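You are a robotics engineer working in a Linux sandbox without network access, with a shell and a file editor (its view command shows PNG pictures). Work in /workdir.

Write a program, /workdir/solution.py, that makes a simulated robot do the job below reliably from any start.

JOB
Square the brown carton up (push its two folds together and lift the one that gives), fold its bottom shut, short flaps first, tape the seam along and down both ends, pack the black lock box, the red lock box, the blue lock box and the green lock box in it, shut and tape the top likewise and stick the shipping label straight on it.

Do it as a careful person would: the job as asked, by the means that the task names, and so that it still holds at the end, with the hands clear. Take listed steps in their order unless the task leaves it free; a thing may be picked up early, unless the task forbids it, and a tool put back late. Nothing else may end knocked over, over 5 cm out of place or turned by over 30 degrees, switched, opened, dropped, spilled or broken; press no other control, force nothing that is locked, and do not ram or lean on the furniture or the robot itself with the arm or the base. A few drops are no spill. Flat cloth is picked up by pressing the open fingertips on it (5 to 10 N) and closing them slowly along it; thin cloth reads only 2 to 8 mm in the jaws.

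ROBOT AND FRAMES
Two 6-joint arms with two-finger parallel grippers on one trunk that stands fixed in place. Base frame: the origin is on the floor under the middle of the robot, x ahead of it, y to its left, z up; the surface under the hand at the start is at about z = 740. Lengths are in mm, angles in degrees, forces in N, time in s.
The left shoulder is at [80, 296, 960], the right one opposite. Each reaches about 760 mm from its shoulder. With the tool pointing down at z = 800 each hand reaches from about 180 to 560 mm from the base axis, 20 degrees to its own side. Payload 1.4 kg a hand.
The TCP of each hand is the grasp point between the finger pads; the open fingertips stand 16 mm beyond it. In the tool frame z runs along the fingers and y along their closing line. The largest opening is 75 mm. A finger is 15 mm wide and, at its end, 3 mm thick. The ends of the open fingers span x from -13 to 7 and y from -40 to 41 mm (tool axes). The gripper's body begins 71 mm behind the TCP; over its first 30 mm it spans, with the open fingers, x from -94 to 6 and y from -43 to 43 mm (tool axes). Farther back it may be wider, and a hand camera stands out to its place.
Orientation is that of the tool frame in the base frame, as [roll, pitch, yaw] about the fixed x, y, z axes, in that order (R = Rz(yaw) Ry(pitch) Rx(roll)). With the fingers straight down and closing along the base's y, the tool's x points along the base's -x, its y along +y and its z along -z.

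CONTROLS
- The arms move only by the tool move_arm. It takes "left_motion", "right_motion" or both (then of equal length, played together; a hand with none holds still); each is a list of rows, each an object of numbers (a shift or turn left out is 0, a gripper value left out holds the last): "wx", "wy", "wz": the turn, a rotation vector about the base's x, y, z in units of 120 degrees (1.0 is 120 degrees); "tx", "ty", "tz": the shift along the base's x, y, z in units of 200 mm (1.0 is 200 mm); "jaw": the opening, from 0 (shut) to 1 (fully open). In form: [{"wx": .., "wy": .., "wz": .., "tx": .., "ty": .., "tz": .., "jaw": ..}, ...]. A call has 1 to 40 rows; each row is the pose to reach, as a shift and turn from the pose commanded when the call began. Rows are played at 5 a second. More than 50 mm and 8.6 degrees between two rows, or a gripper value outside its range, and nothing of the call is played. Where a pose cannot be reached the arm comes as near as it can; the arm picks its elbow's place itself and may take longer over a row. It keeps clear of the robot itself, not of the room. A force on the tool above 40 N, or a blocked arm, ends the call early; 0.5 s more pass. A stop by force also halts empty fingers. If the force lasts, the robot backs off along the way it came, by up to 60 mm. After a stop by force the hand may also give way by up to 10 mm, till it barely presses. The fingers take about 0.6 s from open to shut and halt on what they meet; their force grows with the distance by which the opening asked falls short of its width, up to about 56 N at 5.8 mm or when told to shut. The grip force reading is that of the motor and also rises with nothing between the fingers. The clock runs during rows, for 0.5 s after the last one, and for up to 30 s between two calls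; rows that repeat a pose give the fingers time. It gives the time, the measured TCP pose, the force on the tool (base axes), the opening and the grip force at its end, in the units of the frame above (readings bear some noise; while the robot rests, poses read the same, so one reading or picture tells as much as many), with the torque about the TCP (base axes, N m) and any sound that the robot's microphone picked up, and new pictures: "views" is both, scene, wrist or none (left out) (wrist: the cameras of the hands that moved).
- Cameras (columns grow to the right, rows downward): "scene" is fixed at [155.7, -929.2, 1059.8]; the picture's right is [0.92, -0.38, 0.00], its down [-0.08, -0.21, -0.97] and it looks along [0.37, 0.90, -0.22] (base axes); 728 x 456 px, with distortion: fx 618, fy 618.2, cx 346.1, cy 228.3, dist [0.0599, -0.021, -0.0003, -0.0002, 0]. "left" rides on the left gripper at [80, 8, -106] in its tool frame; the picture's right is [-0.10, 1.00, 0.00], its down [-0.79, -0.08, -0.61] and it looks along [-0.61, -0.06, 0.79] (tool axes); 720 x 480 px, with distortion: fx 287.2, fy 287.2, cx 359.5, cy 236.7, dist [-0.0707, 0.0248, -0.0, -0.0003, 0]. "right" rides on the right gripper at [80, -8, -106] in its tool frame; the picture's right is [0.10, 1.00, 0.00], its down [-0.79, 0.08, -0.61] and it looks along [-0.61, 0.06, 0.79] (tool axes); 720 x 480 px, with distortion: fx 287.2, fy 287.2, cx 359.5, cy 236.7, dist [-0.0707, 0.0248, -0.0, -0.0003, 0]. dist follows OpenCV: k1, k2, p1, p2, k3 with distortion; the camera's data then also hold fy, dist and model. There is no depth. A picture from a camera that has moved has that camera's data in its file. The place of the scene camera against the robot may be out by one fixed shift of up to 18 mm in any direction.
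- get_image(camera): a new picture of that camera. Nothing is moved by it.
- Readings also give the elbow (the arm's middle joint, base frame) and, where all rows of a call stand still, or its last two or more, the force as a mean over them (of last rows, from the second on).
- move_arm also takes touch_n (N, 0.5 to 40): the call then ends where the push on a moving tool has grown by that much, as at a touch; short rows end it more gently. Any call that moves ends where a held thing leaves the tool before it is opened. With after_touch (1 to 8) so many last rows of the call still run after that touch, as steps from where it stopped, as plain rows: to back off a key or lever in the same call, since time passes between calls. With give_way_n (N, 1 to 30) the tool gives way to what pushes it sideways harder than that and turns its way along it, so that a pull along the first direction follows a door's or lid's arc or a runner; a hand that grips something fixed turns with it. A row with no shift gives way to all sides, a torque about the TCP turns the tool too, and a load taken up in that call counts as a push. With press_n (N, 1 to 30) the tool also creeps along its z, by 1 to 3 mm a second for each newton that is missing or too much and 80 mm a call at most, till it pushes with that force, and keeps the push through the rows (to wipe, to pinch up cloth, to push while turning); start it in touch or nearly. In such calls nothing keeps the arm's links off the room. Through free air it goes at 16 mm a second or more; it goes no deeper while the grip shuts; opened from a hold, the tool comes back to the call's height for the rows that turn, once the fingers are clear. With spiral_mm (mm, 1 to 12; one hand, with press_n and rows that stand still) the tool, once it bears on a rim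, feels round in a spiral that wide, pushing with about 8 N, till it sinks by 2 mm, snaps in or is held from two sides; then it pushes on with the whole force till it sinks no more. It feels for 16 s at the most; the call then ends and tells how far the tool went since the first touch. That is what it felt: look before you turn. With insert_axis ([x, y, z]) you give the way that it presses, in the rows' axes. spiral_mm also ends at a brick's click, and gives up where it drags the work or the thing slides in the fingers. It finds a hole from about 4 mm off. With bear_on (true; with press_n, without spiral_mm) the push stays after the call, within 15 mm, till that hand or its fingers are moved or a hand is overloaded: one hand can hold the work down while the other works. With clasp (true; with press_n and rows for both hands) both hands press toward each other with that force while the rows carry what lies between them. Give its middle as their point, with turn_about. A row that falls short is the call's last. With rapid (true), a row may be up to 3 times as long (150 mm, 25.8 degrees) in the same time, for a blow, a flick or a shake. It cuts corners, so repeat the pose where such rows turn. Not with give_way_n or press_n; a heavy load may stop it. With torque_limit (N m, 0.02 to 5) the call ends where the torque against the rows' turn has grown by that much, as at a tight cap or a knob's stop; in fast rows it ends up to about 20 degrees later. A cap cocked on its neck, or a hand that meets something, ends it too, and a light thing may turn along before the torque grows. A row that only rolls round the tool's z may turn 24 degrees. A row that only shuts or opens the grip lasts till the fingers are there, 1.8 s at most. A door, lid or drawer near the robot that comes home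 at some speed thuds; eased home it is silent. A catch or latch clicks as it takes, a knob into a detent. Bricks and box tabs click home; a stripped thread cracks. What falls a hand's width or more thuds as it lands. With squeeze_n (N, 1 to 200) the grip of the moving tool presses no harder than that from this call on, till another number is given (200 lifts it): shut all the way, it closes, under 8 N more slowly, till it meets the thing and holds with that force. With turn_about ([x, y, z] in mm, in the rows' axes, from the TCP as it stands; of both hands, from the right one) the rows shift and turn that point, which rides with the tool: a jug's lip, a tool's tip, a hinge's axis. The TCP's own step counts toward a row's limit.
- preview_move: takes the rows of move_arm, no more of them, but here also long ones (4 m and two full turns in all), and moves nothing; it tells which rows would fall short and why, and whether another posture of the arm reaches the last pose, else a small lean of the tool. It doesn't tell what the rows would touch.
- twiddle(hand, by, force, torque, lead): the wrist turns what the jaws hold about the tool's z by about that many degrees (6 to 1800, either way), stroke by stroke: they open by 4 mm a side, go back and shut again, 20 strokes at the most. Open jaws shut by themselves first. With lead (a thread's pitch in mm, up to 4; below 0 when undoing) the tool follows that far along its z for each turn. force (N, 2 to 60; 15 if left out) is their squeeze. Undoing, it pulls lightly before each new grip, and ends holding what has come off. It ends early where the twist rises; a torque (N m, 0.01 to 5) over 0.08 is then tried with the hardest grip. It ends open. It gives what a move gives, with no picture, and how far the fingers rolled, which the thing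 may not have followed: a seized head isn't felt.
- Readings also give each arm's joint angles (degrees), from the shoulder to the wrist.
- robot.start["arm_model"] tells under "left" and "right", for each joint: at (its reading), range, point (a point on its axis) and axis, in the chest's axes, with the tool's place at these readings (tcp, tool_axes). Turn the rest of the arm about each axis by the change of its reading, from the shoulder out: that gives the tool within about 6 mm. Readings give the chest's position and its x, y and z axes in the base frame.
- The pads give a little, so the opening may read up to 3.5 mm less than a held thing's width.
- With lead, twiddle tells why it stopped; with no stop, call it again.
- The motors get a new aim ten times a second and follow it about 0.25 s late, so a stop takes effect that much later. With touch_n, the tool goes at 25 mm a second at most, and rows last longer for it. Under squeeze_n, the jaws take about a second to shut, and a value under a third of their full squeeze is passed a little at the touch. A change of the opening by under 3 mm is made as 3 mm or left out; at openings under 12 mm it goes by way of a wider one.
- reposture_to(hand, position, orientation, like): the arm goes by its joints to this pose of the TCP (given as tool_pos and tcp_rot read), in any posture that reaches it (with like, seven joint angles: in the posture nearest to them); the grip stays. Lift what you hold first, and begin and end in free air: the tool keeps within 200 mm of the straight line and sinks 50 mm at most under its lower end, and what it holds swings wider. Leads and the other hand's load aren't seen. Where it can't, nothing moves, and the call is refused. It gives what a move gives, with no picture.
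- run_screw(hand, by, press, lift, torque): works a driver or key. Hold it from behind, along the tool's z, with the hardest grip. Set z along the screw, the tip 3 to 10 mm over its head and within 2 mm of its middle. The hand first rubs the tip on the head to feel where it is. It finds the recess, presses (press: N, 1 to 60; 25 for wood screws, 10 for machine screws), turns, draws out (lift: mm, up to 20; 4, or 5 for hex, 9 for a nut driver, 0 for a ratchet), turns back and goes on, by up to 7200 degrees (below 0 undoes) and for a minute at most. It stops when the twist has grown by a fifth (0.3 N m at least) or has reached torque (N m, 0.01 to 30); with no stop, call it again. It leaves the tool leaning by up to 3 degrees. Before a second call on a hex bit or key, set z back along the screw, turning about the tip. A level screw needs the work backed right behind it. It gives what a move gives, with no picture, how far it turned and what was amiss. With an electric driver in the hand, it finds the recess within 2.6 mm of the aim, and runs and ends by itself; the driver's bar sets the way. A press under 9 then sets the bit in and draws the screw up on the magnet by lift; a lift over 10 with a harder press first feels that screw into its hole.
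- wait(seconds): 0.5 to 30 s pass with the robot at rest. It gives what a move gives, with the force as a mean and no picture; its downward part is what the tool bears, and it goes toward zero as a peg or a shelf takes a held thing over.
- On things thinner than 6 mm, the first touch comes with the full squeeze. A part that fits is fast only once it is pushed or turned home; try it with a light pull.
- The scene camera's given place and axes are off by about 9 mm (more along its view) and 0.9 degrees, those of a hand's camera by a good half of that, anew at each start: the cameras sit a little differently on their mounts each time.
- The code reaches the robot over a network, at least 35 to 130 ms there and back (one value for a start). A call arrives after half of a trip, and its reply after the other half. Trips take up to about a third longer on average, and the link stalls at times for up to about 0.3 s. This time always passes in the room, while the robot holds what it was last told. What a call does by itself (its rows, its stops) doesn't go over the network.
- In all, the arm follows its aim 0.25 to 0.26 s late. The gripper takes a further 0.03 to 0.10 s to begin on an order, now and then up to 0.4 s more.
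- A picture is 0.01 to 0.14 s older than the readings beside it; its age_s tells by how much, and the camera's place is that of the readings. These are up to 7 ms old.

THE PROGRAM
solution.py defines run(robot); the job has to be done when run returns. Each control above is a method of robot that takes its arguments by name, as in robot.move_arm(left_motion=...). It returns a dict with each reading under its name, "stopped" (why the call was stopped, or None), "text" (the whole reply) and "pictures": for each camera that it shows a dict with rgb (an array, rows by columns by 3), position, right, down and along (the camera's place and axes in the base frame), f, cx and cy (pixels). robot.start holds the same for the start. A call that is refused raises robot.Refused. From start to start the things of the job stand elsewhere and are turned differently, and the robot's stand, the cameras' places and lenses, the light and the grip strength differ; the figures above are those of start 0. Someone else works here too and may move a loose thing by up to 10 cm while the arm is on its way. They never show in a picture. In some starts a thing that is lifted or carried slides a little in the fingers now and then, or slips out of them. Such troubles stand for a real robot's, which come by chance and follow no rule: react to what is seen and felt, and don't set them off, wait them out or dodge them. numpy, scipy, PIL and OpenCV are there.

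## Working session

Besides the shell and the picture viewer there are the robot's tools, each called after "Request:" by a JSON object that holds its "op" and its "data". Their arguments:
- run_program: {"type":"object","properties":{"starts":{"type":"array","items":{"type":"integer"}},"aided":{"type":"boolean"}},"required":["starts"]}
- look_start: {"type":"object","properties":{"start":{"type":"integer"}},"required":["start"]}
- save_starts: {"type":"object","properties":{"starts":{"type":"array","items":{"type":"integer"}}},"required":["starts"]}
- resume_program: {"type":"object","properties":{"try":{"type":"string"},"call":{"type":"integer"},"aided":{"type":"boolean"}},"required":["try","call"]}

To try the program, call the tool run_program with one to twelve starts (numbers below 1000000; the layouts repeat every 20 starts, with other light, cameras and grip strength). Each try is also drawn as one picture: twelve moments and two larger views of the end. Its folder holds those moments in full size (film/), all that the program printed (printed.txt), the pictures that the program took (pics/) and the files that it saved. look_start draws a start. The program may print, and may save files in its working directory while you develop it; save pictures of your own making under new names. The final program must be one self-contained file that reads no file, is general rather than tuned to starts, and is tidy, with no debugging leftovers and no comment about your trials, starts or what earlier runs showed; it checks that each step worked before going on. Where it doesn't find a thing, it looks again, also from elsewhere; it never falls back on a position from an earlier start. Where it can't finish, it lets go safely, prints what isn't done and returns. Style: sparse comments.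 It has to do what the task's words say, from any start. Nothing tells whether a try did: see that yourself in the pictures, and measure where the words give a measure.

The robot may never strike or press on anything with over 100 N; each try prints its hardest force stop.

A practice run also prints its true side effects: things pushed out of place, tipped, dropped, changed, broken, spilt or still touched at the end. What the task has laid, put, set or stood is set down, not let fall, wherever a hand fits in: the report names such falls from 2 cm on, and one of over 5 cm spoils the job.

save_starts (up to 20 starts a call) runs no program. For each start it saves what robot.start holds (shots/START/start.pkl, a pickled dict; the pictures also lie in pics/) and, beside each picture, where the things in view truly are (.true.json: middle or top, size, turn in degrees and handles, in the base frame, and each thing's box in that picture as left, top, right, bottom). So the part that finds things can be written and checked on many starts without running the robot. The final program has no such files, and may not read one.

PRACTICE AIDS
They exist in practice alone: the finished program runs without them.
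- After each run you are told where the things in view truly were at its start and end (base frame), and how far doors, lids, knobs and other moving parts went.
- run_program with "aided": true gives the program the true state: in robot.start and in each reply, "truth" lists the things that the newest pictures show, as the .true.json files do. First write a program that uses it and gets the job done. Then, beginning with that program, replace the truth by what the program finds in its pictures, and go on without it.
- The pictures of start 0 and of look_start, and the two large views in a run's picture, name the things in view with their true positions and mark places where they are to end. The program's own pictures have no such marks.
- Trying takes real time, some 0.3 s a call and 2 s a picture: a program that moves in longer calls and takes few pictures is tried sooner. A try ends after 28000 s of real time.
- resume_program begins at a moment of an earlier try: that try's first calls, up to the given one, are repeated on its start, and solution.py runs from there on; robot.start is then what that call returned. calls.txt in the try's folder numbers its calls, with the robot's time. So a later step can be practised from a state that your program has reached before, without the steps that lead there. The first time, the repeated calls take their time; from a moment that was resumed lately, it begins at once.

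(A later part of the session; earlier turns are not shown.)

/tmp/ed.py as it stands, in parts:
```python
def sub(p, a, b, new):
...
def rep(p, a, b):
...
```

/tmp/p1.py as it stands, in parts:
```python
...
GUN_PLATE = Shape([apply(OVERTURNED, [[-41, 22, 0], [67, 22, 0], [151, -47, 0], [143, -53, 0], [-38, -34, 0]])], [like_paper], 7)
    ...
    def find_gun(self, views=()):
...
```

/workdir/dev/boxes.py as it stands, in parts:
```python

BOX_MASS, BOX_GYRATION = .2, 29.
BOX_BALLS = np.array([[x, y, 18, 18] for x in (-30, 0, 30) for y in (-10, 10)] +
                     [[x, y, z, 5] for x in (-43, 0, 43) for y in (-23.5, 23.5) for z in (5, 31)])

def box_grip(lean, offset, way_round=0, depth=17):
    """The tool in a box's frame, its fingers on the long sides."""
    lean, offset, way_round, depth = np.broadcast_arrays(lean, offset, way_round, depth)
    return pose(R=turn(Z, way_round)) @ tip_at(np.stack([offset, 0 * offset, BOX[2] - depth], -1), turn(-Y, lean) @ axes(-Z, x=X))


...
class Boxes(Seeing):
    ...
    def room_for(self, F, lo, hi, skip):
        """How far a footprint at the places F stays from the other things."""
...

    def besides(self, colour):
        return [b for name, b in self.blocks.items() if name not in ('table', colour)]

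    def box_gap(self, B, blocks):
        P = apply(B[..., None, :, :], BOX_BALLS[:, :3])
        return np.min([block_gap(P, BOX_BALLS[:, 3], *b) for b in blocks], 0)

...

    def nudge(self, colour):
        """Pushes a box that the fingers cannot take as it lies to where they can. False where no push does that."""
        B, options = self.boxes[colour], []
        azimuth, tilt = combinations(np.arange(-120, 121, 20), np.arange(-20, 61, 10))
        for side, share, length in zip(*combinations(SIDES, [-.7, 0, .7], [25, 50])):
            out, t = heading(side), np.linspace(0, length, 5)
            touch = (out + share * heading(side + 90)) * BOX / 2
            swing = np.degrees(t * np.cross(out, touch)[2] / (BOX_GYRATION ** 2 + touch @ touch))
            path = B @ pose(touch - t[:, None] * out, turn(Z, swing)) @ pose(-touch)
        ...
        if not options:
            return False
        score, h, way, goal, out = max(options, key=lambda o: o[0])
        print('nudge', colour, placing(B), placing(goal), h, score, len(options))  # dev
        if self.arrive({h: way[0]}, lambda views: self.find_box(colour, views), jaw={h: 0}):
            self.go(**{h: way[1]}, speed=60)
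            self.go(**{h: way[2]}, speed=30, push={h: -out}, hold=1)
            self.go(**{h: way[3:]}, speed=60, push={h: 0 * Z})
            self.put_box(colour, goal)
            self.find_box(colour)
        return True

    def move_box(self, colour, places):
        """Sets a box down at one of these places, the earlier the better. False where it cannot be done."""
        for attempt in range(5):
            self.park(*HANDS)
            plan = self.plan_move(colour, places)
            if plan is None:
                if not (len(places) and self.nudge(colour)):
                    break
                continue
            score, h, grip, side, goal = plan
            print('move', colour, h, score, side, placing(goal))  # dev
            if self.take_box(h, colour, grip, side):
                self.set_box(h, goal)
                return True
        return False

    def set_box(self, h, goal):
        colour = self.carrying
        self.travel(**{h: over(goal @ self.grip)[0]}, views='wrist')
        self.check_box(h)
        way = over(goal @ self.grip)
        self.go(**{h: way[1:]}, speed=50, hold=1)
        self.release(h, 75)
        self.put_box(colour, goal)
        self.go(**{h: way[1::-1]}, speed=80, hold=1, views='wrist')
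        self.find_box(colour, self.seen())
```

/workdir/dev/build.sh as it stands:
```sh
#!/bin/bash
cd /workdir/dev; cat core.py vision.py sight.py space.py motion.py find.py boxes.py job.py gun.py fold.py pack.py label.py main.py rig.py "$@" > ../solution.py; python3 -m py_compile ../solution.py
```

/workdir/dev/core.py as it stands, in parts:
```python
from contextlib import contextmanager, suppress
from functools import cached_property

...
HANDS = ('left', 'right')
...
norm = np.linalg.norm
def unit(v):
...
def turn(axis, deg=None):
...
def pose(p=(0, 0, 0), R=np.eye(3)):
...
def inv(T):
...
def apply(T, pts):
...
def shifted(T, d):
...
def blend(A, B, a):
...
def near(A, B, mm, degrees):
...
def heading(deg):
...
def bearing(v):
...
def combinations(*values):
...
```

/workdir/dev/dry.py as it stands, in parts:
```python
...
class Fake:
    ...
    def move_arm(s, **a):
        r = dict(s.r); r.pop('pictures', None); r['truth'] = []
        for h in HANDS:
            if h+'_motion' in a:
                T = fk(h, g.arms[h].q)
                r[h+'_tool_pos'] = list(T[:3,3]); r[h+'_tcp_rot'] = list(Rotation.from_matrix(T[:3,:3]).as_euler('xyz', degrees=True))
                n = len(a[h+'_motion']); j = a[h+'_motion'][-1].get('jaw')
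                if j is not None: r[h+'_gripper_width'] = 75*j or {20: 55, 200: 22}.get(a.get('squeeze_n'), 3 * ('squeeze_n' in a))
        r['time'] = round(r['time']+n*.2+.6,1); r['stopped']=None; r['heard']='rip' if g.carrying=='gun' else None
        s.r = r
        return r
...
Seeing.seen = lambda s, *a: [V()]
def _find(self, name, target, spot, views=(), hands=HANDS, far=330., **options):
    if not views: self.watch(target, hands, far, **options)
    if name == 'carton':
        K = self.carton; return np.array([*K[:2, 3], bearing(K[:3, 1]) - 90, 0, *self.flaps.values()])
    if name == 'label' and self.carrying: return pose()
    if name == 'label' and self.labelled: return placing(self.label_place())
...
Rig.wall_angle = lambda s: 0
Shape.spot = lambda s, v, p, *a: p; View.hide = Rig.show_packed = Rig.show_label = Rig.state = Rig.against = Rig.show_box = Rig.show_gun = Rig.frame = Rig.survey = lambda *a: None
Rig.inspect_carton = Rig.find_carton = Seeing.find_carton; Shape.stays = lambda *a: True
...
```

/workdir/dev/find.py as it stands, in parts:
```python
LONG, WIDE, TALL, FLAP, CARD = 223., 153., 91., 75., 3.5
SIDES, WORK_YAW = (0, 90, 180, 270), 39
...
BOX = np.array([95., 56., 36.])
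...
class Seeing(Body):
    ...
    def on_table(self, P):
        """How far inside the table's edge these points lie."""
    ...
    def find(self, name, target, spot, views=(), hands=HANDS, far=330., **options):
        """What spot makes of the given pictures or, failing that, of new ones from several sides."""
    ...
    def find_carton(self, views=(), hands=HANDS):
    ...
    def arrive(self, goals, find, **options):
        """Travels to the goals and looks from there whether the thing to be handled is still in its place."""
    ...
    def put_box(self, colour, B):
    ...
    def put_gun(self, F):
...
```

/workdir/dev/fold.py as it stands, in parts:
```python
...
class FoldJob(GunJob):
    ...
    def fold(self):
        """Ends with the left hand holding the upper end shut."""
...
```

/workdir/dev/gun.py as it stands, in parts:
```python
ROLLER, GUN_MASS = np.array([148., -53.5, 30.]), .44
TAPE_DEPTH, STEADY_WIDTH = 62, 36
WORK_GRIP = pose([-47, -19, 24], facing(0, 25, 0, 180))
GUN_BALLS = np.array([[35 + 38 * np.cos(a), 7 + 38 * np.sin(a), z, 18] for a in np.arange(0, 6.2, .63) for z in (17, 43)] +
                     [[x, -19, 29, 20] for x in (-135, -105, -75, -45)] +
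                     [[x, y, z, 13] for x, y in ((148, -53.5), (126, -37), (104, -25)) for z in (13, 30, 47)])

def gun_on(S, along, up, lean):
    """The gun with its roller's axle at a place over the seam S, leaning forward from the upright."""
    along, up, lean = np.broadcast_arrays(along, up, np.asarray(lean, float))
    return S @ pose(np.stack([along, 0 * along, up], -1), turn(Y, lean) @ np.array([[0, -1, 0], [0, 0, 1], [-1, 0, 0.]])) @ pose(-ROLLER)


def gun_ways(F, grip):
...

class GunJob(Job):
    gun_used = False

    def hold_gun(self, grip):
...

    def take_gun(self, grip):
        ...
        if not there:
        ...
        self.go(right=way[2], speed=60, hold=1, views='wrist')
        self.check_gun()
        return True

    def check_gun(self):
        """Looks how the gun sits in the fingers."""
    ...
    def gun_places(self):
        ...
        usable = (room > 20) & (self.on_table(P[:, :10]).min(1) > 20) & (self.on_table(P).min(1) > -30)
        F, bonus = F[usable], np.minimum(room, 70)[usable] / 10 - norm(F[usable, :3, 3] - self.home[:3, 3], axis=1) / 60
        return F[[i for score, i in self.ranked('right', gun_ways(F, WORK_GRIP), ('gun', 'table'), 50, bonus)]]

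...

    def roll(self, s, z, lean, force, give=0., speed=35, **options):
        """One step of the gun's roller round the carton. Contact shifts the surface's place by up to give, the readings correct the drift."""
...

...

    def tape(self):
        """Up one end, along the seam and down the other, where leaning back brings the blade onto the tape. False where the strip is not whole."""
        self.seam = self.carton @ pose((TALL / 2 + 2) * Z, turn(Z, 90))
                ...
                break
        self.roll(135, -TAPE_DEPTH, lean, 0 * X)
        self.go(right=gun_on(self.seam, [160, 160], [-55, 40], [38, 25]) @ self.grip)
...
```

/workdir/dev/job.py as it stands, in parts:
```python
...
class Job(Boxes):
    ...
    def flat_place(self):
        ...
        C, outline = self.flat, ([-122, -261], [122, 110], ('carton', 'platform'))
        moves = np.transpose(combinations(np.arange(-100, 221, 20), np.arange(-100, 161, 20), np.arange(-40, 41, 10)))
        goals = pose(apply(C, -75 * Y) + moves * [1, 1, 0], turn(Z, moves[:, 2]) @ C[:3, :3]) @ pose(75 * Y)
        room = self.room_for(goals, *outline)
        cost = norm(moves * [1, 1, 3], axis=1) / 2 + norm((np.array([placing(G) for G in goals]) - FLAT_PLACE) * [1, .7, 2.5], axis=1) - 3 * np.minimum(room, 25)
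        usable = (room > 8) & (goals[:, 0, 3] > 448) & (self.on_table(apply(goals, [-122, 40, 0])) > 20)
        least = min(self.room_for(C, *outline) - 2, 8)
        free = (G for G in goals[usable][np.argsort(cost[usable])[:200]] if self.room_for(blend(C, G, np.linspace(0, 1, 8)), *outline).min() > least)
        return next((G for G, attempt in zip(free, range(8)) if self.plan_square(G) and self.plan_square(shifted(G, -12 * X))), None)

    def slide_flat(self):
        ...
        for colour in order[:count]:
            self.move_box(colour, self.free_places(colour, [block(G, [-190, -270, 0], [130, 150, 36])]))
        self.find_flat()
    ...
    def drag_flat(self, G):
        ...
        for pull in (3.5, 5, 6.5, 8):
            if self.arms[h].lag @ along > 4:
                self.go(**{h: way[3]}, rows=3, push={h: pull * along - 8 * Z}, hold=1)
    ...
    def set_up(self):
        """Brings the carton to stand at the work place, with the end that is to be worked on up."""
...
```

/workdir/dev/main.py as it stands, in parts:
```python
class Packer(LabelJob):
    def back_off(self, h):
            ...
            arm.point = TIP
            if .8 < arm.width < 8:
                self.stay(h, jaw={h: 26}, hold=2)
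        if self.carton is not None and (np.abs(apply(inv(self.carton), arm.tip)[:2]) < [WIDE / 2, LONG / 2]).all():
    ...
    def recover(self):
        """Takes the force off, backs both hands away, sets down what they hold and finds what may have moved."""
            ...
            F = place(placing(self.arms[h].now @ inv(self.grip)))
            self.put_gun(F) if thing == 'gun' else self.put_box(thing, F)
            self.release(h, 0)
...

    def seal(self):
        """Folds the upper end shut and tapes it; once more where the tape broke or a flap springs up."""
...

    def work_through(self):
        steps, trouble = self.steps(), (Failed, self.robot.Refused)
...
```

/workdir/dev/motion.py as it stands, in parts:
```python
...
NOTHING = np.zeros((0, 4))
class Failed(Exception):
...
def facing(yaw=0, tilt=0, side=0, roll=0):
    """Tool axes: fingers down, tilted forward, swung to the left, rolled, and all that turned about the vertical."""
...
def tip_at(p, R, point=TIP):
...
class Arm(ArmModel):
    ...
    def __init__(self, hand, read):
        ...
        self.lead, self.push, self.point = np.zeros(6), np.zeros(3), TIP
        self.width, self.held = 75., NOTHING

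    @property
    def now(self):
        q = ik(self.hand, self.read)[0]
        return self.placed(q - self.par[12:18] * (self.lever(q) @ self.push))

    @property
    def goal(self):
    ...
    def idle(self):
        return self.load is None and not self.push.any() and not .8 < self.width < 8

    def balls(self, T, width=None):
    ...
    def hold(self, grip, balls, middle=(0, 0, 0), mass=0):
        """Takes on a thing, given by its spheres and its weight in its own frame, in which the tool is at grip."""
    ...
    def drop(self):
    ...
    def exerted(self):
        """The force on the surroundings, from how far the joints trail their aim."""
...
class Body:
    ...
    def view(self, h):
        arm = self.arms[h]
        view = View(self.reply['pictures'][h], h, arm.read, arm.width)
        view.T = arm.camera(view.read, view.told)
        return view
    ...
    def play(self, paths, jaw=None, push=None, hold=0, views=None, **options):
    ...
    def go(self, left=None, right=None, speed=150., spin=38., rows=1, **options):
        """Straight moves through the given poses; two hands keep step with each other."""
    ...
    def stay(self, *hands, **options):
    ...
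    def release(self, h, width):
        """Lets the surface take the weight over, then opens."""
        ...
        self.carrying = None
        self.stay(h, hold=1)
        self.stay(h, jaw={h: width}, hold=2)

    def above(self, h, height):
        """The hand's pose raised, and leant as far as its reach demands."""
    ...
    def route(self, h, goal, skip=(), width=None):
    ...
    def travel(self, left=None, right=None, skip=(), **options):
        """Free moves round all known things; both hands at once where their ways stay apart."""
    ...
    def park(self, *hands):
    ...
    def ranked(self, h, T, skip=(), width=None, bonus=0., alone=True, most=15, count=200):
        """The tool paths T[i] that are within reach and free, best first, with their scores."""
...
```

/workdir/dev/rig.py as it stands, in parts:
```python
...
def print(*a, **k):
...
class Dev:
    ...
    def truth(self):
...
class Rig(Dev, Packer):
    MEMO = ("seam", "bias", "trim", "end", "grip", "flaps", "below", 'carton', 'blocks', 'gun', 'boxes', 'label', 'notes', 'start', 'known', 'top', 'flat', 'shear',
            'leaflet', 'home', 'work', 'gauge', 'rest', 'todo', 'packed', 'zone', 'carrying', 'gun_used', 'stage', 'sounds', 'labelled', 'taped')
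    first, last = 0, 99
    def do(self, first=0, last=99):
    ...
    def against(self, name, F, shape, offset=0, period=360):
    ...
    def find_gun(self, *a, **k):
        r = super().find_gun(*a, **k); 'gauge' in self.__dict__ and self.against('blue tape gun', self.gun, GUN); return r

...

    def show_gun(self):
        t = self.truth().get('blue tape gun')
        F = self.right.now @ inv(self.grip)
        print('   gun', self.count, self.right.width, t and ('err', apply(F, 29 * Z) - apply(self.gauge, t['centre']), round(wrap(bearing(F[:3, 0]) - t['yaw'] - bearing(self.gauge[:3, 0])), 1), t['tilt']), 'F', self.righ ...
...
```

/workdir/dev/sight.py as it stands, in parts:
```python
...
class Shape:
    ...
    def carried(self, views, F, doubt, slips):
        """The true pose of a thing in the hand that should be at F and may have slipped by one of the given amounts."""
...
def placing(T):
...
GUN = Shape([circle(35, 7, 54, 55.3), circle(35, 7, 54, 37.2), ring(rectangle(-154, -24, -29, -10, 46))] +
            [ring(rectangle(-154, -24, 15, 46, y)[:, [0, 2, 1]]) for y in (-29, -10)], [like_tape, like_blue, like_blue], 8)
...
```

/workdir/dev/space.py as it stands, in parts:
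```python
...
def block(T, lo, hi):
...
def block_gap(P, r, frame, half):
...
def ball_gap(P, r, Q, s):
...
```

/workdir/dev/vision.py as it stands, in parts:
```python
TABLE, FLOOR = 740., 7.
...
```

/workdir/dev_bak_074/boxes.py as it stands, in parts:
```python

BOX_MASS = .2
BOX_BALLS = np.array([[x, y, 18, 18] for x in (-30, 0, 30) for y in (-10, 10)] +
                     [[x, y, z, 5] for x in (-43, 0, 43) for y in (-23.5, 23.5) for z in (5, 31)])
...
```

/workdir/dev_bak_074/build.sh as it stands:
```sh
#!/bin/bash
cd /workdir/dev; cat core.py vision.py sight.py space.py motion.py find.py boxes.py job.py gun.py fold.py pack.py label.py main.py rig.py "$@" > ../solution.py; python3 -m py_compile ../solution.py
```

```bash
cd /workdir/dev; cat >> /tmp/p1.py <<'E'
# boxes
rep('boxes.py', "BOX_MASS, BOX_GYRATION = .2, 29.\n", "BOX_MASS = .2\n")
rep('boxes.py', "\n\ndef box_grip(", "BOX_TOUCHES = np.array([[*(heading(a) + s * heading(a + 90)) * BOX / 2 + 18 * Z, a] for a in SIDES for s in (-.7, 0, .7)])\n\n\ndef box_grip(")
sub('boxes.py', "    def nudge(self, colour)", "    def move_box(", '''    def plan_nudge(self, name, F, middle, balls, touches, lengths, worth):
        """The push with shut fingers, at one of the touches (x, y, z, bearing of the face), that leaves the thing at F at the place of most worth."""
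        P, middle, points, options = apply(F, balls[:, :3]), apply(F, middle), apply(F, touches[:, :3]), []
        gyration = .66 * np.sqrt(((points - middle)[:, :2] ** 2).sum(1).mean())
        azimuth, tilt = combinations(np.arange(-120, 121, 20), np.arange(-20, 61, 10))
        for k, length in zip(*combinations(np.arange(len(points)), lengths)):
            out = heading(bearing(F[:3, :3] @ heading(touches[k, 3])))
            lever = np.cross(out, points[k] - middle)[2] / gyration
            slide = length / 4 / (1 + lever ** 2)
            step = pose(middle - slide * out, turn(Z, np.degrees(slide * lever / gyration))) @ pose(-middle)
            moves = np.array([np.linalg.matrix_power(step, n) for n in (0, 0, 1, 2, 3, 4, 4, 4)])
            moved = apply(moves[:, None], P)
            gaps = np.min([block_gap(moved, balls[:, 3], *b) for b in self.besides(name)], 0)
            value = worth(moves[-1] @ F) if gaps.min() > min(gaps[0], 5) - 1 and self.on_table(apply(moves[-1], middle)) > 60 else None
            tips = apply(moves, points[k] + np.outer([20, 20, 10, 10, 10, 10, 24, 24], out) + np.outer([50, 0, 0, 0, 0, 0, 0, 50], Z))
            ways = tip_at(tips, facing(azimuth, tilt)[:, None])
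            for h in HANDS if value is not None else ():
                free = ball_gap(*self.arms[h].balls(ways[:, [0, 1, 6]], 0), moved[[0, 1, 6]], balls[:, 3]).min(1) > 2
                options += [(value + score, h, ways[free][i], moves[-1] @ F)
                            for score, i in self.ranked(h, ways[free], (name,), 0, -np.abs(tilt[free]) / 10, False, 8, 1)[:1]]
        print('nudge', name, placing(F), len(options), [(o[0], o[1], placing(o[3])) for o in sorted(options, key=lambda o: -o[0])[:1]])  # dev
        return max(options, key=lambda o: o[0])[1:] if options else None

    def nudge(self, plan, put, find):
        h, way, goal = plan
        if self.arrive({h: way[0]}, find, jaw={h: 0}):
            self.go(**{h: way[1]}, speed=60)
            self.go(**{h: way[2:6]}, speed=30, push={h: unit(way[5, :3, 3] - way[4, :3, 3])}, hold=1)
            self.go(**{h: way[6:]}, speed=60, push={h: 0 * Z})
            put(goal)
            find()

    def nudge_box(self, colour):
        """Pushes a box that the fingers cannot take as it lies to where they can. False where no push does that."""
        worth = lambda B: max([score for h in HANDS for score, i in self.holds(h, colour, B, 1)], default=None)
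        plan = self.plan_nudge(colour, self.boxes[colour], 18 * Z, BOX_BALLS, BOX_TOUCHES, [25, 50], worth)
        if plan:
            self.nudge(plan, partial(self.put_box, colour), partial(self.find_box, colour))
        return bool(plan)

''')
rep('boxes.py', "self.nudge(colour))", "self.nudge_box(colour))")
sub('boxes.py', "    def besides(self", "    def box_gap", '''    def besides(self, thing):
        return [b for name, b in self.blocks.items() if not name.startswith(('table', thing))]

''')
rep('boxes.py', """        self.release(h, 75)
        self.put_box(colour, goal)
""", """        self.put_box(colour, goal)
        self.release(h, 75)
""")
rep('core.py', "from functools import cached_property", "from functools import cached_property, partial")
# job
sub('job.py', "        moves = np.transpose(combinations(np.arange(-100, 221, 20)", "        room = self.room_for(goals", '''        moves = np.transpose(combinations(np.arange(-100, 221, 20), np.arange(-100, 161, 20), np.arange(-60, 61, 10)))
        goals, lagging = (pose(apply(C, -75 * Y) + moves * [1, 1, 0], turn(Z, moves[:, 2] * share) @ C[:3, :3]) @ pose(75 * Y) for share in (1, .3))
''')
sub('job.py', "        usable = (room > 8) & (goals", "        return next((G for G, attempt", '''        usable = np.flatnonzero((room > 8) & (goals[:, 0, 3] > 448) & (self.on_table(apply(goals, [-122, 40, 0])) > 20))
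        least, t = min(self.room_for(C, *outline) - 2, 8), np.linspace(0, 1, 8)
        free = (goals[i] for i in usable[np.argsort(cost[usable])[:300]]
                if self.room_for(np.r_[blend(C, goals[i], t), blend(C, lagging[i], t)], *outline).min() > least)
''')
rep('job.py', "[block(G, [-190, -270, 0], [130, 150, 36])]))", "[block(F, [-190, -270, 0], [140, 150, 36]) for F in blend(self.flat, G, [.4, 1])]))")
rep('job.py', "if self.arms[h].lag @ along > 4:", "if 4 < self.arms[h].lag @ along < 45:")
# gun
sub('gun.py', "\n\ndef gun_on(", "\n\ndef gun_on(", '''GUN_MIDDLE, GUN_TAIL = np.array([20., -8, 28]), np.array([-132., -19, 30])
GUN_TOUCHES = np.array([[x, -19 + 10 * s, 30, 90 * s] for x in (-130, -85) for s in (1, -1)] +
                       [[*[35, 7, 28] + 55 * heading(a), a] for a in (70, 110, 150, 250, 280)] + [[105, -49, 14, -100]])
''')
sub('gun.py', "class GunJob(Job)", "    def roll(self", '''def flip_way(F):
    """The hand's way that lifts the overturned gun at F by its tail, swings it through and lays it over its nose; and where it then lies."""
    rise, Q = np.radians([68, 52, 36, 20, 6]), F @ inv(OVERTURNED) @ pose(apply(OVERTURNED, GUN_TAIL) * [1, 1, 0])
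    along, up = np.r_[-5, 0, 0, 0, 60, 284 * np.cos(rise) - 50, 220], np.r_[86, 21, 170, 325, 310, 284 * np.sin(rise), 95]
    way = pose(np.c_[along, 0 * along, up], facing(0, np.r_[5, 5, 26, 48, np.linspace(20, 12, 7)]))
    return Q[..., None, :, :] @ way, Q @ pose(232 * X, turn(Z, 180)) @ pose(-GUN_TAIL * [1, 1, 0])


class GunJob(Job):
    gun_used = False

    def grasp_gun(self, way, squeeze=200):
        """Shuts the fingers on the handle at way[1]. False where the gun is no longer where it was, or is missed."""
        there = self.arrive({'right': way[0]}, self.find_gun, jaw={'right': 50})
        self.home = self.home if self.gun_used else self.gun
        if not there:
            return False
        self.go(right=way[1], speed=70, hold=1)
        self.stay('right', jaw={'right': 0}, hold=4, squeeze_n=squeeze, views='wrist')
        if not 18 < self.right.width < 26:
            self.stay('right', jaw={'right': 50}, hold=2)
            self.go(right=way[0], speed=100)
            return False
        self.gun_used = True
        return True

    def take_gun(self, grip):
        way, arm = gun_ways(self.gun, grip), self.right
        if not self.grasp_gun(way):
            return False
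        self.grip, self.carrying = grip, 'gun'
        self.seat = self.gun_seat()
        arm.hold(grip, GUN_BALLS, GUN_MIDDLE, GUN_MASS)
        arm.point = apply(inv(grip), ROLLER)
        self.blocks = {name: b for name, b in self.blocks.items() if not name.startswith('gun')}
        self.go(right=way[2], speed=60, hold=1)
        return True

    def gun_seat(self):
        """Where the hand's camera sees the gun, against its place in the fingers."""
        F = self.right.now @ inv(self.grip)
        seen = GUN.carried(self.seen(False), F, [8, .5, 6, .5, .3, .5], [[x, 0, z, 0, 0, 0] for x in (0, -10, 10) for z in (0, -8)])[0]
        print('   in hand gun', (inv(F) @ seen)[:3, 3])  # dev
        self.show_gun()  # dev
        return (inv(F) @ seen)[:3, 3]

    def lay_gun(self, F):
        way = gun_ways(F, self.grip)
        self.travel(right=way[2], hold=1)
        if self.right.width < 15:
            raise Failed('the tape gun has left the fingers')
        self.go(right=way[1], speed=40)
        self.put_gun(F)
        self.release('right', 50)
        self.go(right=way[0], speed=100)
        self.find_gun()

    def flip_gun(self):
        """Turns the overturned gun right side up: it pivots in a light grip, and is held fast only while it is swung."""
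        (way, goal), arm = flip_way(self.gun), self.right
        if not self.grasp_gun(way, 15):
            return
        try:
            arm.hold(pose(), NOTHING, 0 * Z, GUN_MASS)
            self.go(right=way[2:4], speed=70, spin=20, hold=4)
            self.stay('right', jaw={'right': 0}, hold=2)
            self.go(right=way[4], speed=60, spin=20, hold=2)
            self.go(right=way[5], speed=30)
            self.stay('right', jaw={'right': 0}, hold=2, squeeze_n=15)
            self.go(right=way[6:10], speed=70, hold=1)
        finally:
            self.put_gun(goal)
            self.release('right', 50)
        self.go(right=way[10], speed=100)
        self.find_gun()

    def gun_room(self, F):
        """How far the gun at these places stays from other things and the work place, and inside the table's edge."""
        P = apply(F[..., None, :, :], GUN_BALLS[::2, :3])
        room, edge = np.min([block_gap(P, 18, *b) for b in [self.zone, *self.besides('gun')]], 0), self.on_table(P)
        return np.where((edge[..., :10].min(-1) > 20) & (edge.min(-1) > -30), room, -1)

    def handy(self, F, least=20):
        """Those of the places at which the gun is out of the way and can be taken for work or, overturned, be flipped; best first."""
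        room, ways = self.gun_room(F), gun_ways(F, WORK_GRIP)
        if self.overturned:
            ways, goals = flip_way(F)
            room = np.minimum(room, self.gun_room(goals))
        bonus = np.minimum(room, 70) / 10 - norm(F[:, :3, 3] - self.gun[:3, 3], axis=1) / 60
        return F[room > least][[i for score, i in self.ranked('right', ways[room > least], ('gun', 'table'), 50, bonus[room > least])]]

    def gun_places(self):
        x, y, yaw = combinations(np.arange(100, 561, 20), np.arange(-680, -329, 20), np.arange(-60, 121, 10))
        F = pose(np.c_[x, y, 0 * x + TABLE], turn(Z, yaw))
        return self.handy(F @ pose(R=turn(Z, -90)) @ OVERTURNED if self.overturned else F)

    def move_gun(self, places):
        x, tilt, roll = np.transpose([(-70, 0, 0), (-66, 15, 0), (-64, 30, 0), (-47, 25, 180), (-47, 10, 180), (-47, -5, 180), (-50, -20, 180)])
        grips = pose(np.c_[x, 0 * x - 19, 0 * x + 24], facing(0, tilt, 0, roll))
        if self.overturned:
            grips = pose([-12, -38, 56], turn(X, 180)) @ shifted(grips, -12 * X * (tilt == 0)[:, None])
        holds = lambda F: np.reshape(self.ranked('right', gun_ways(F, grips), ('gun', 'table'), 50, -np.abs(tilt) / 10), (-1, 2))
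        for attempt in range(8):
            found = holds(self.gun)
            k, j = combinations(np.arange(len(found)), np.arange(len(places)))
            score, i = found[k, 0], found[k, 1].astype(int)
            best = len(k) and self.ranked('right', gun_ways(places[j], grips[i]), ('gun', 'table'), 50, score - j / 10, count=20)
            if best:
                n = best[0][1]
                print('move gun', placing(places[j[n]]), x[i[n]], tilt[i[n]], roll[i[n]], best[0][0])  # dev
                if self.take_gun(grips[i[n]]):
                    return self.lay_gun(places[j[n]])
                continue
            worth = lambda F: 20 + holds(F)[:, 0].max(initial=-20) - abs(norm(apply(F, [-100, -19, 0])[:2] - [60, -300]) - 330) / 4
            touches = GUN_TOUCHES if self.overturned else GUN_TOUCHES[:-1]
            plan = len(places) and self.plan_nudge('gun', self.gun, GUN_MIDDLE, GUN_BALLS, touches, [40, 80, 140], worth)
            if not plan:
                break
            self.gun_used = True
            self.nudge(plan, self.put_gun, self.find_gun)
        raise Failed('the tape gun cannot be moved')

    def right_gun(self):
        for attempt in range(5):
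            if not self.overturned:
                return
            self.park('left')
            self.flip_gun() if len(self.handy(self.gun[None], 5)) else self.move_gun(self.gun_places())
        raise Failed('the tape gun lies upside down')

    def ready_gun(self):
        """Shifts the gun on the table where it is in the way or the hand cannot take it for work as it lies."""
        self.right_gun()
        found = self.ranked('right', gun_ways(self.gun, WORK_GRIP)[None], ('gun', 'table'), 50)
        if not found or found[0][0] < 4 or self.gun_room(self.gun) < -5:
            self.move_gun(self.gun_places())

    def return_gun(self):
        x, y, yaw = combinations([0, -12, 12], [0, -12, 12], [0, -10, 10])
        order = np.argsort(np.abs(x) + np.abs(y) + np.abs(yaw))
        for attempt in range(3):
            self.right_gun()
            if near(self.gun, self.home, 25, 15):
                return
            self.move_gun((self.home @ pose(np.c_[x, y, 0 * x], turn(Z, yaw)))[order])
        raise Failed('the tape gun is not back in its place')

    def fetch_gun(self):
        for attempt in range(4):
            self.ready_gun()
            if self.take_gun(WORK_GRIP):
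                return
        raise Failed('the tape gun cannot be taken')

''')
rep('gun.py', "- self.gun[:3, 3], axis=1) / 60", "- self.home[:3, 3], axis=1) / 60")
rep('gun.py', """        self.check_gun()
        if not near(self.grip, WORK_GRIP, 1, 1):
""", """        if self.right.width < 15 or norm(self.gun_seat() - self.seat) > 4.5:
""")
sub('gun.py', "        self.roll(135, -TAPE_DEPTH, lean, 0 * X)", None, '''        self.taped += bool(whole) or last
        self.roll(135, -TAPE_DEPTH, lean, 0 * X)
        self.go(right=gun_on(self.seam, [160, 160], [-55, 40], [38, 25]) @ self.grip)
        self.go(left=self.above('left', 30), push={'left': 0 * Z}, speed=60)
''')
rep('gun.py', "    def tape(self):", "    def tape(self, last):")
rep('gun.py', " False where the strip is not whole.\"\"\"", "\n        The end counts as taped where the strip is whole, or is the last one.\"\"\"")
# main
rep('main.py', "self.put_gun(F) if thing == 'gun' else", "self.put_gun(F @ OVERTURNED) if thing == 'gun' else")
sub('main.py', "    def seal(self)", "    def work_through", '''    def seal(self, end):
        """Folds the upper end shut and tapes it; once more where the tape broke."""
        for last in (False, True):
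            if self.taped == end:
                self.ready_gun()
                self.find_carton()
                self.set_up()
                self.fold()
                self.fetch_gun()
                self.tape(last)
                self.lay_gun(self.gun)
        self.find_carton()
        print('sealed', self.taped, self.shut)  # dev
        if not self.shut:
            self.taped = end
            raise Failed('the tape does not hold')

    def turn_over(self):
        self.ready_gun()
        self.set_up()

    def steps(self):
        return (('looking the table over', self.survey), ('making room', self.choose_work_place), ('squaring the carton up', self.square),
                ('standing it on end', self.set_up), ('folding and taping the bottom', partial(self.seal, 0)), ('turning it over', self.turn_over),
                ('packing the boxes', self.pack), ('folding and taping the top', partial(self.seal, 1)), ('labelling', self.put_label_on),
                ('putting the tape gun back', self.return_gun), ('clearing the hands', lambda: self.park(*HANDS)))

''')
rep('rig.py', "'stage', 'sounds',", "'stage', 'seat', 'sounds',")
rep('rig.py', "self.against('blue tape gun', self.gun, GUN)", "self.against('blue tape gun', self.gun, GUN_PLATE if self.overturned else GUN)")
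E
PYTHONPATH=. python3 /tmp/p1.py && ./build.sh e50.py; grep -n "taped" fold.py label.py pack.py job.py find.py | cut -c1-170
```

```text
fold.py:136:        if not self.taped:
pack.py:136:        if self.taped and (np.abs(self.in_carton(self.boxes[colour])[:2]) < [WIDE / 2, LONG / 2]).all():
job.py:266:            elif self.taped and self.below == FLAP:
find.py:62:        self.carton, self.taped, self.packed = None, 0, []
find.py:225:        below = 2 if self.taped else FLAP
```

```bash
cd /workdir/dev; cat > /tmp/p2.py <<'E'
from ed import *
sub('gun.py', "        try:\n            arm.hold(pose()", "        self.go(right=way[10]", '''        arm.hold(pose(), NOTHING, 0 * Z, GUN_MASS)
        with suppress(Stopped):
            self.go(right=way[2:4], speed=70, spin=20, hold=4)
            self.show_gun(False)  # dev
            self.stay('right', jaw={'right': 0}, hold=2)
            self.go(right=way[4], speed=60, spin=20, hold=2)
            self.show_gun(False)  # dev
            self.go(right=way[5], speed=30)
            self.show_gun(False)  # dev
        self.put_gun(goal)
        arm.drop()
        if arm.width > 15:
            self.stay('right', jaw={'right': 0}, hold=2, squeeze_n=15)
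            self.go(right=way[6:10], speed=70, hold=1)
            self.show_gun(False)  # dev
            self.release('right', 50)
''')
rep('gun.py', "        self.go(right=way[10], speed=100)\n", "            self.go(right=way[10], speed=100)\n")
rep('rig.py', "    def show_gun(self):\n        t = self.truth().get('blue tape gun')\n", "    def show_gun(self, held=True):\n        t = self.truth().get('blue tape gun')\n        if not held:\n            return print('   flip', self.count, self.right.now[:3, 3], self.right.width, self.reply['right_finger_force'], t and (t['centre'], t['yaw'], t['tilt'], t['foot_top_z']), self.right.exerted())\n")
rep('motion.py', """        self.stay(h, hold=1)
        self.stay(h, jaw={h: width}, hold=2)""", """        with suppress(Stopped):
            self.stay(h, hold=1)
        self.stay(h, jaw={h: width}, hold=2)""")
rep('motion.py', "        self.width, self.held = 75., NOTHING\n", "        self.width, self.jaw, self.held = 75., 75., NOTHING\n")
rep('motion.py', "        return self.load is None and not self.push.any() and not .8 < self.width < 8", """        return self.load is None and not self.push.any() and not self.gripping""")
rep('motion.py', "    @property\n    def idle(self):", "    @property\n    def gripping(self):\n        return self.jaw == 0 and self.width > .8\n\n    @property\n    def idle(self):")
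rep('motion.py', "            arm = self.arms[h]\n            before, after", "            arm = self.arms[h]\n            arm.jaw = (jaw or {}).get(h, arm.jaw)\n            before, after")
rep('main.py', """            if .8 < arm.width < 8:
                self.stay(h, jaw={h: 26}, hold=2)""", """            if arm.gripping:
                self.stay(h, jaw={h: arm.width + 24}, hold=2)""")
E
PYTHONPATH=. python3 /tmp/p2.py && ./build.sh e50.py; cd ..; sed -i 's/    return placing({.flat carton/    if name == "tape gun": return self.gun\n    return placing({'"'"'flat carton/; s/def _find(self, name, target, spot, views=(), hands=HANDS, far=330., \*\*options):/def _find(self, name, target, spot, views=(), hands=HANDS, far=330., wide=None):/; s/self.watch(target, hands, far, \*\*options)/self.watch(target, hands, far)/; s/{20: 55, 200: 22}/{20: 55, 200: 22, 15: 22}/' dev/dry.py; sed -i 's/Rig.show_gun = Rig.frame/Rig.show_gun = Rig.frame/' dev/dry.py; grep -n "jaw" dev/fold.py dev/label.py | cut -c1-150
N=2500 dev/dr.sh 156 "g.carrying=None; g.put_gun(place([512,-548,147])@OVERTURNED); g.ready_gun(); print(placing(g.gun), g.overturned)" 081_start233; N=2500 dev/dr.sh 543 "g.carrying=None; g.put_gun(place([451,-670,99])@OVERTURNED); g.ready_gun(); print(placing(g.gun), g.overturned)" 081_start234
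```

```text
dev/fold.py:72:            if self.arrive(at(0), self.find_carton, jaw={'left': SPREAD, 'right': 0}):
dev/fold.py:115:            if self.arrive({'left': pinch[0], 'right': foot[0]}, self.find_carton, jaw={'right': 0, 'left': 30}):
dev/fold.py:121:        self.go(left=pinch[1], right=foot[2], speed=40, push={'right': -4 * Z}, jaw={'left': 0}, squeeze_n=40, hold=2)
dev/fold.py:139:        self.stay('left', jaw={'left': 26}, hold=2)
dev/fold.py:199:        self.travel(left=way[0], jaw={'left': HOLD_WIDTH})
dev/fold.py:213:        self.travel(left=ways[found[0][1], 0], jaw={'left': HOLD_WIDTH})
dev/label.py:47:        self.travel(left=way[0], jaw={'left': 40})
dev/label.py:49:        self.go(left=way[2], rows=5, jaw={'left': 0}, hold=4)
dev/label.py:108:        self.travel(right=tip_at(apply(G, [0, 50, 40]), R), jaw={'right': 44})
dev/label.py:110:        self.go(left=shifted(way[-1], 4 * Z), jaw={'left': 10}, hold=3)
dev/label.py:127:        self.travel(right=tip_at(apply(L, [0, 50, 40]), R), jaw={'right': 56})
dev/label.py:129:        self.stay('right', jaw={'right': 14})
== 081_start233
nudge gun [513.7 -549.1 147 ] 25 [(1.4, 'right', array([389.8, -558 , -176.1]))]
nudge gun [389.8 -558 -176.1] 29 [(33.5, 'right', array([357.2, -511.6, -120.1]))]
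move gun [418.1 -459.3 -20 ] -70 0 0 30.0
move gun [440 -480 60.] -47 -5 180 29.5
[440 -480 60.] False
 end 477.7 7
== 081_start234
nudge gun [451.3 -672 99 ] 24 [(-8.3, 'right', array([361.8, -585.8, 135.9]))]
nudge gun [361.8 -585.8 135.9] 25 [(16.8, 'right', array([380.4, -574.8, 76.3]))]
nudge gun [380.4 -574.8 76.3] 28 [(45.7, 'right', array([330.2, -546 , 20.3]))]
move gun [418.2 -519 -30 ] -70 0 0 30.0
move gun [440 -540 40.] -47 -5 180 29.3
[440 -540 40.] False
 end 1408.2 9
```

```bash
cd /workdir/dev; tail -22 rig.py; cat > e53.py <<'E'


SRC = (None, None)


def main(g):
    g.do(0, 4)
    g.ready_gun()
    g.fetch_gun()
    rng = np.random.default_rng(int(abs(g.gun[0, 3] * 100 + g.carton[1, 3] * 10)))
    seam = g.carton @ pose((TALL / 2 + 2) * Z, turn(Z, 90))
    path = g.route('right', gun_on(seam, -160, -55, 0) @ g.grip)
    share = rng.uniform(.25, .8)
    g.play({'right': path[:int(len(path) * share)]})
    print('DROP', share, g.right.now[:3, 3], (g.right.now @ inv(g.grip))[:3, 3])
    with suppress(Failed):
        g.stay('right', jaw={'right': 40}, hold=3)
    g.stay('right', jaw={'right': 0}, hold=3)
    print('landed', g.known['blue tape gun'])
    with suppress(Failed):
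        g.recover()
    g.do(4, 5)
E
./build.sh e53.py; cat s.sh
```

```text
        K, T = self.carton_true('top'), self.truth()
        at = lambda K, F: np.r_[(inv(K) @ F)[:2, 3], wrap(bearing((inv(K) @ F)[:3, 0]) - 90, 180)]
        K = K is not None and (K if K[:3, 0] @ self.carton[:3, 0] > 0 else K @ pose(R=turn(Z, 180)))
        for c in self.packed:
            t = T.get(c + ' lock box')
            print('   packed', c, at(self.carton, self.boxes[c]), 'true', t and K is not False and (at(K, place([*t['centre'][:2], t['yaw']])), t['centre'][2], t['tilt']))

    def wall_angle(self):
        return 180 - self.truth()['back wall']['now']


def run(robot):
    g = Rig(robot).resume(*SRC)
    try:
        main(g)
    except Failed as e:
        print('FAILED', e)
    except Exception:
        import traceback
        print(traceback.format_exc())
    finally:
        g.save()
#!/bin/bash
# s.sh run starts...: compact logs
cd /workdir; r=$1; shift
for s in "$@"; do echo "== $s"; sed -E 's/^(#[0-9]+) t=.* (heard: .*|stopped: .{0,70}).*$/\1 \2/; s/bb=90 fb=90 lb=90 rb=90//; s/([0-9]\.[0-9][0-9])[0-9]{3,}/\1/g; s/\. / /g; s/\.\]/]/g; s/ +/ /g; s/\[ /[/g; s/ \]/]/g; s/ lock box//; s/brown carton/flat/; s/blue tape gun/gun/' runs/${r}_start$s/out.txt | grep -v "^resumed" | grep -E "${G:-.}" | cut -c1-${W:-170} | tail -n ${T:-200}; tail -n 3 runs/${r}_start$s/printed.txt | cut -c1-200; done
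```

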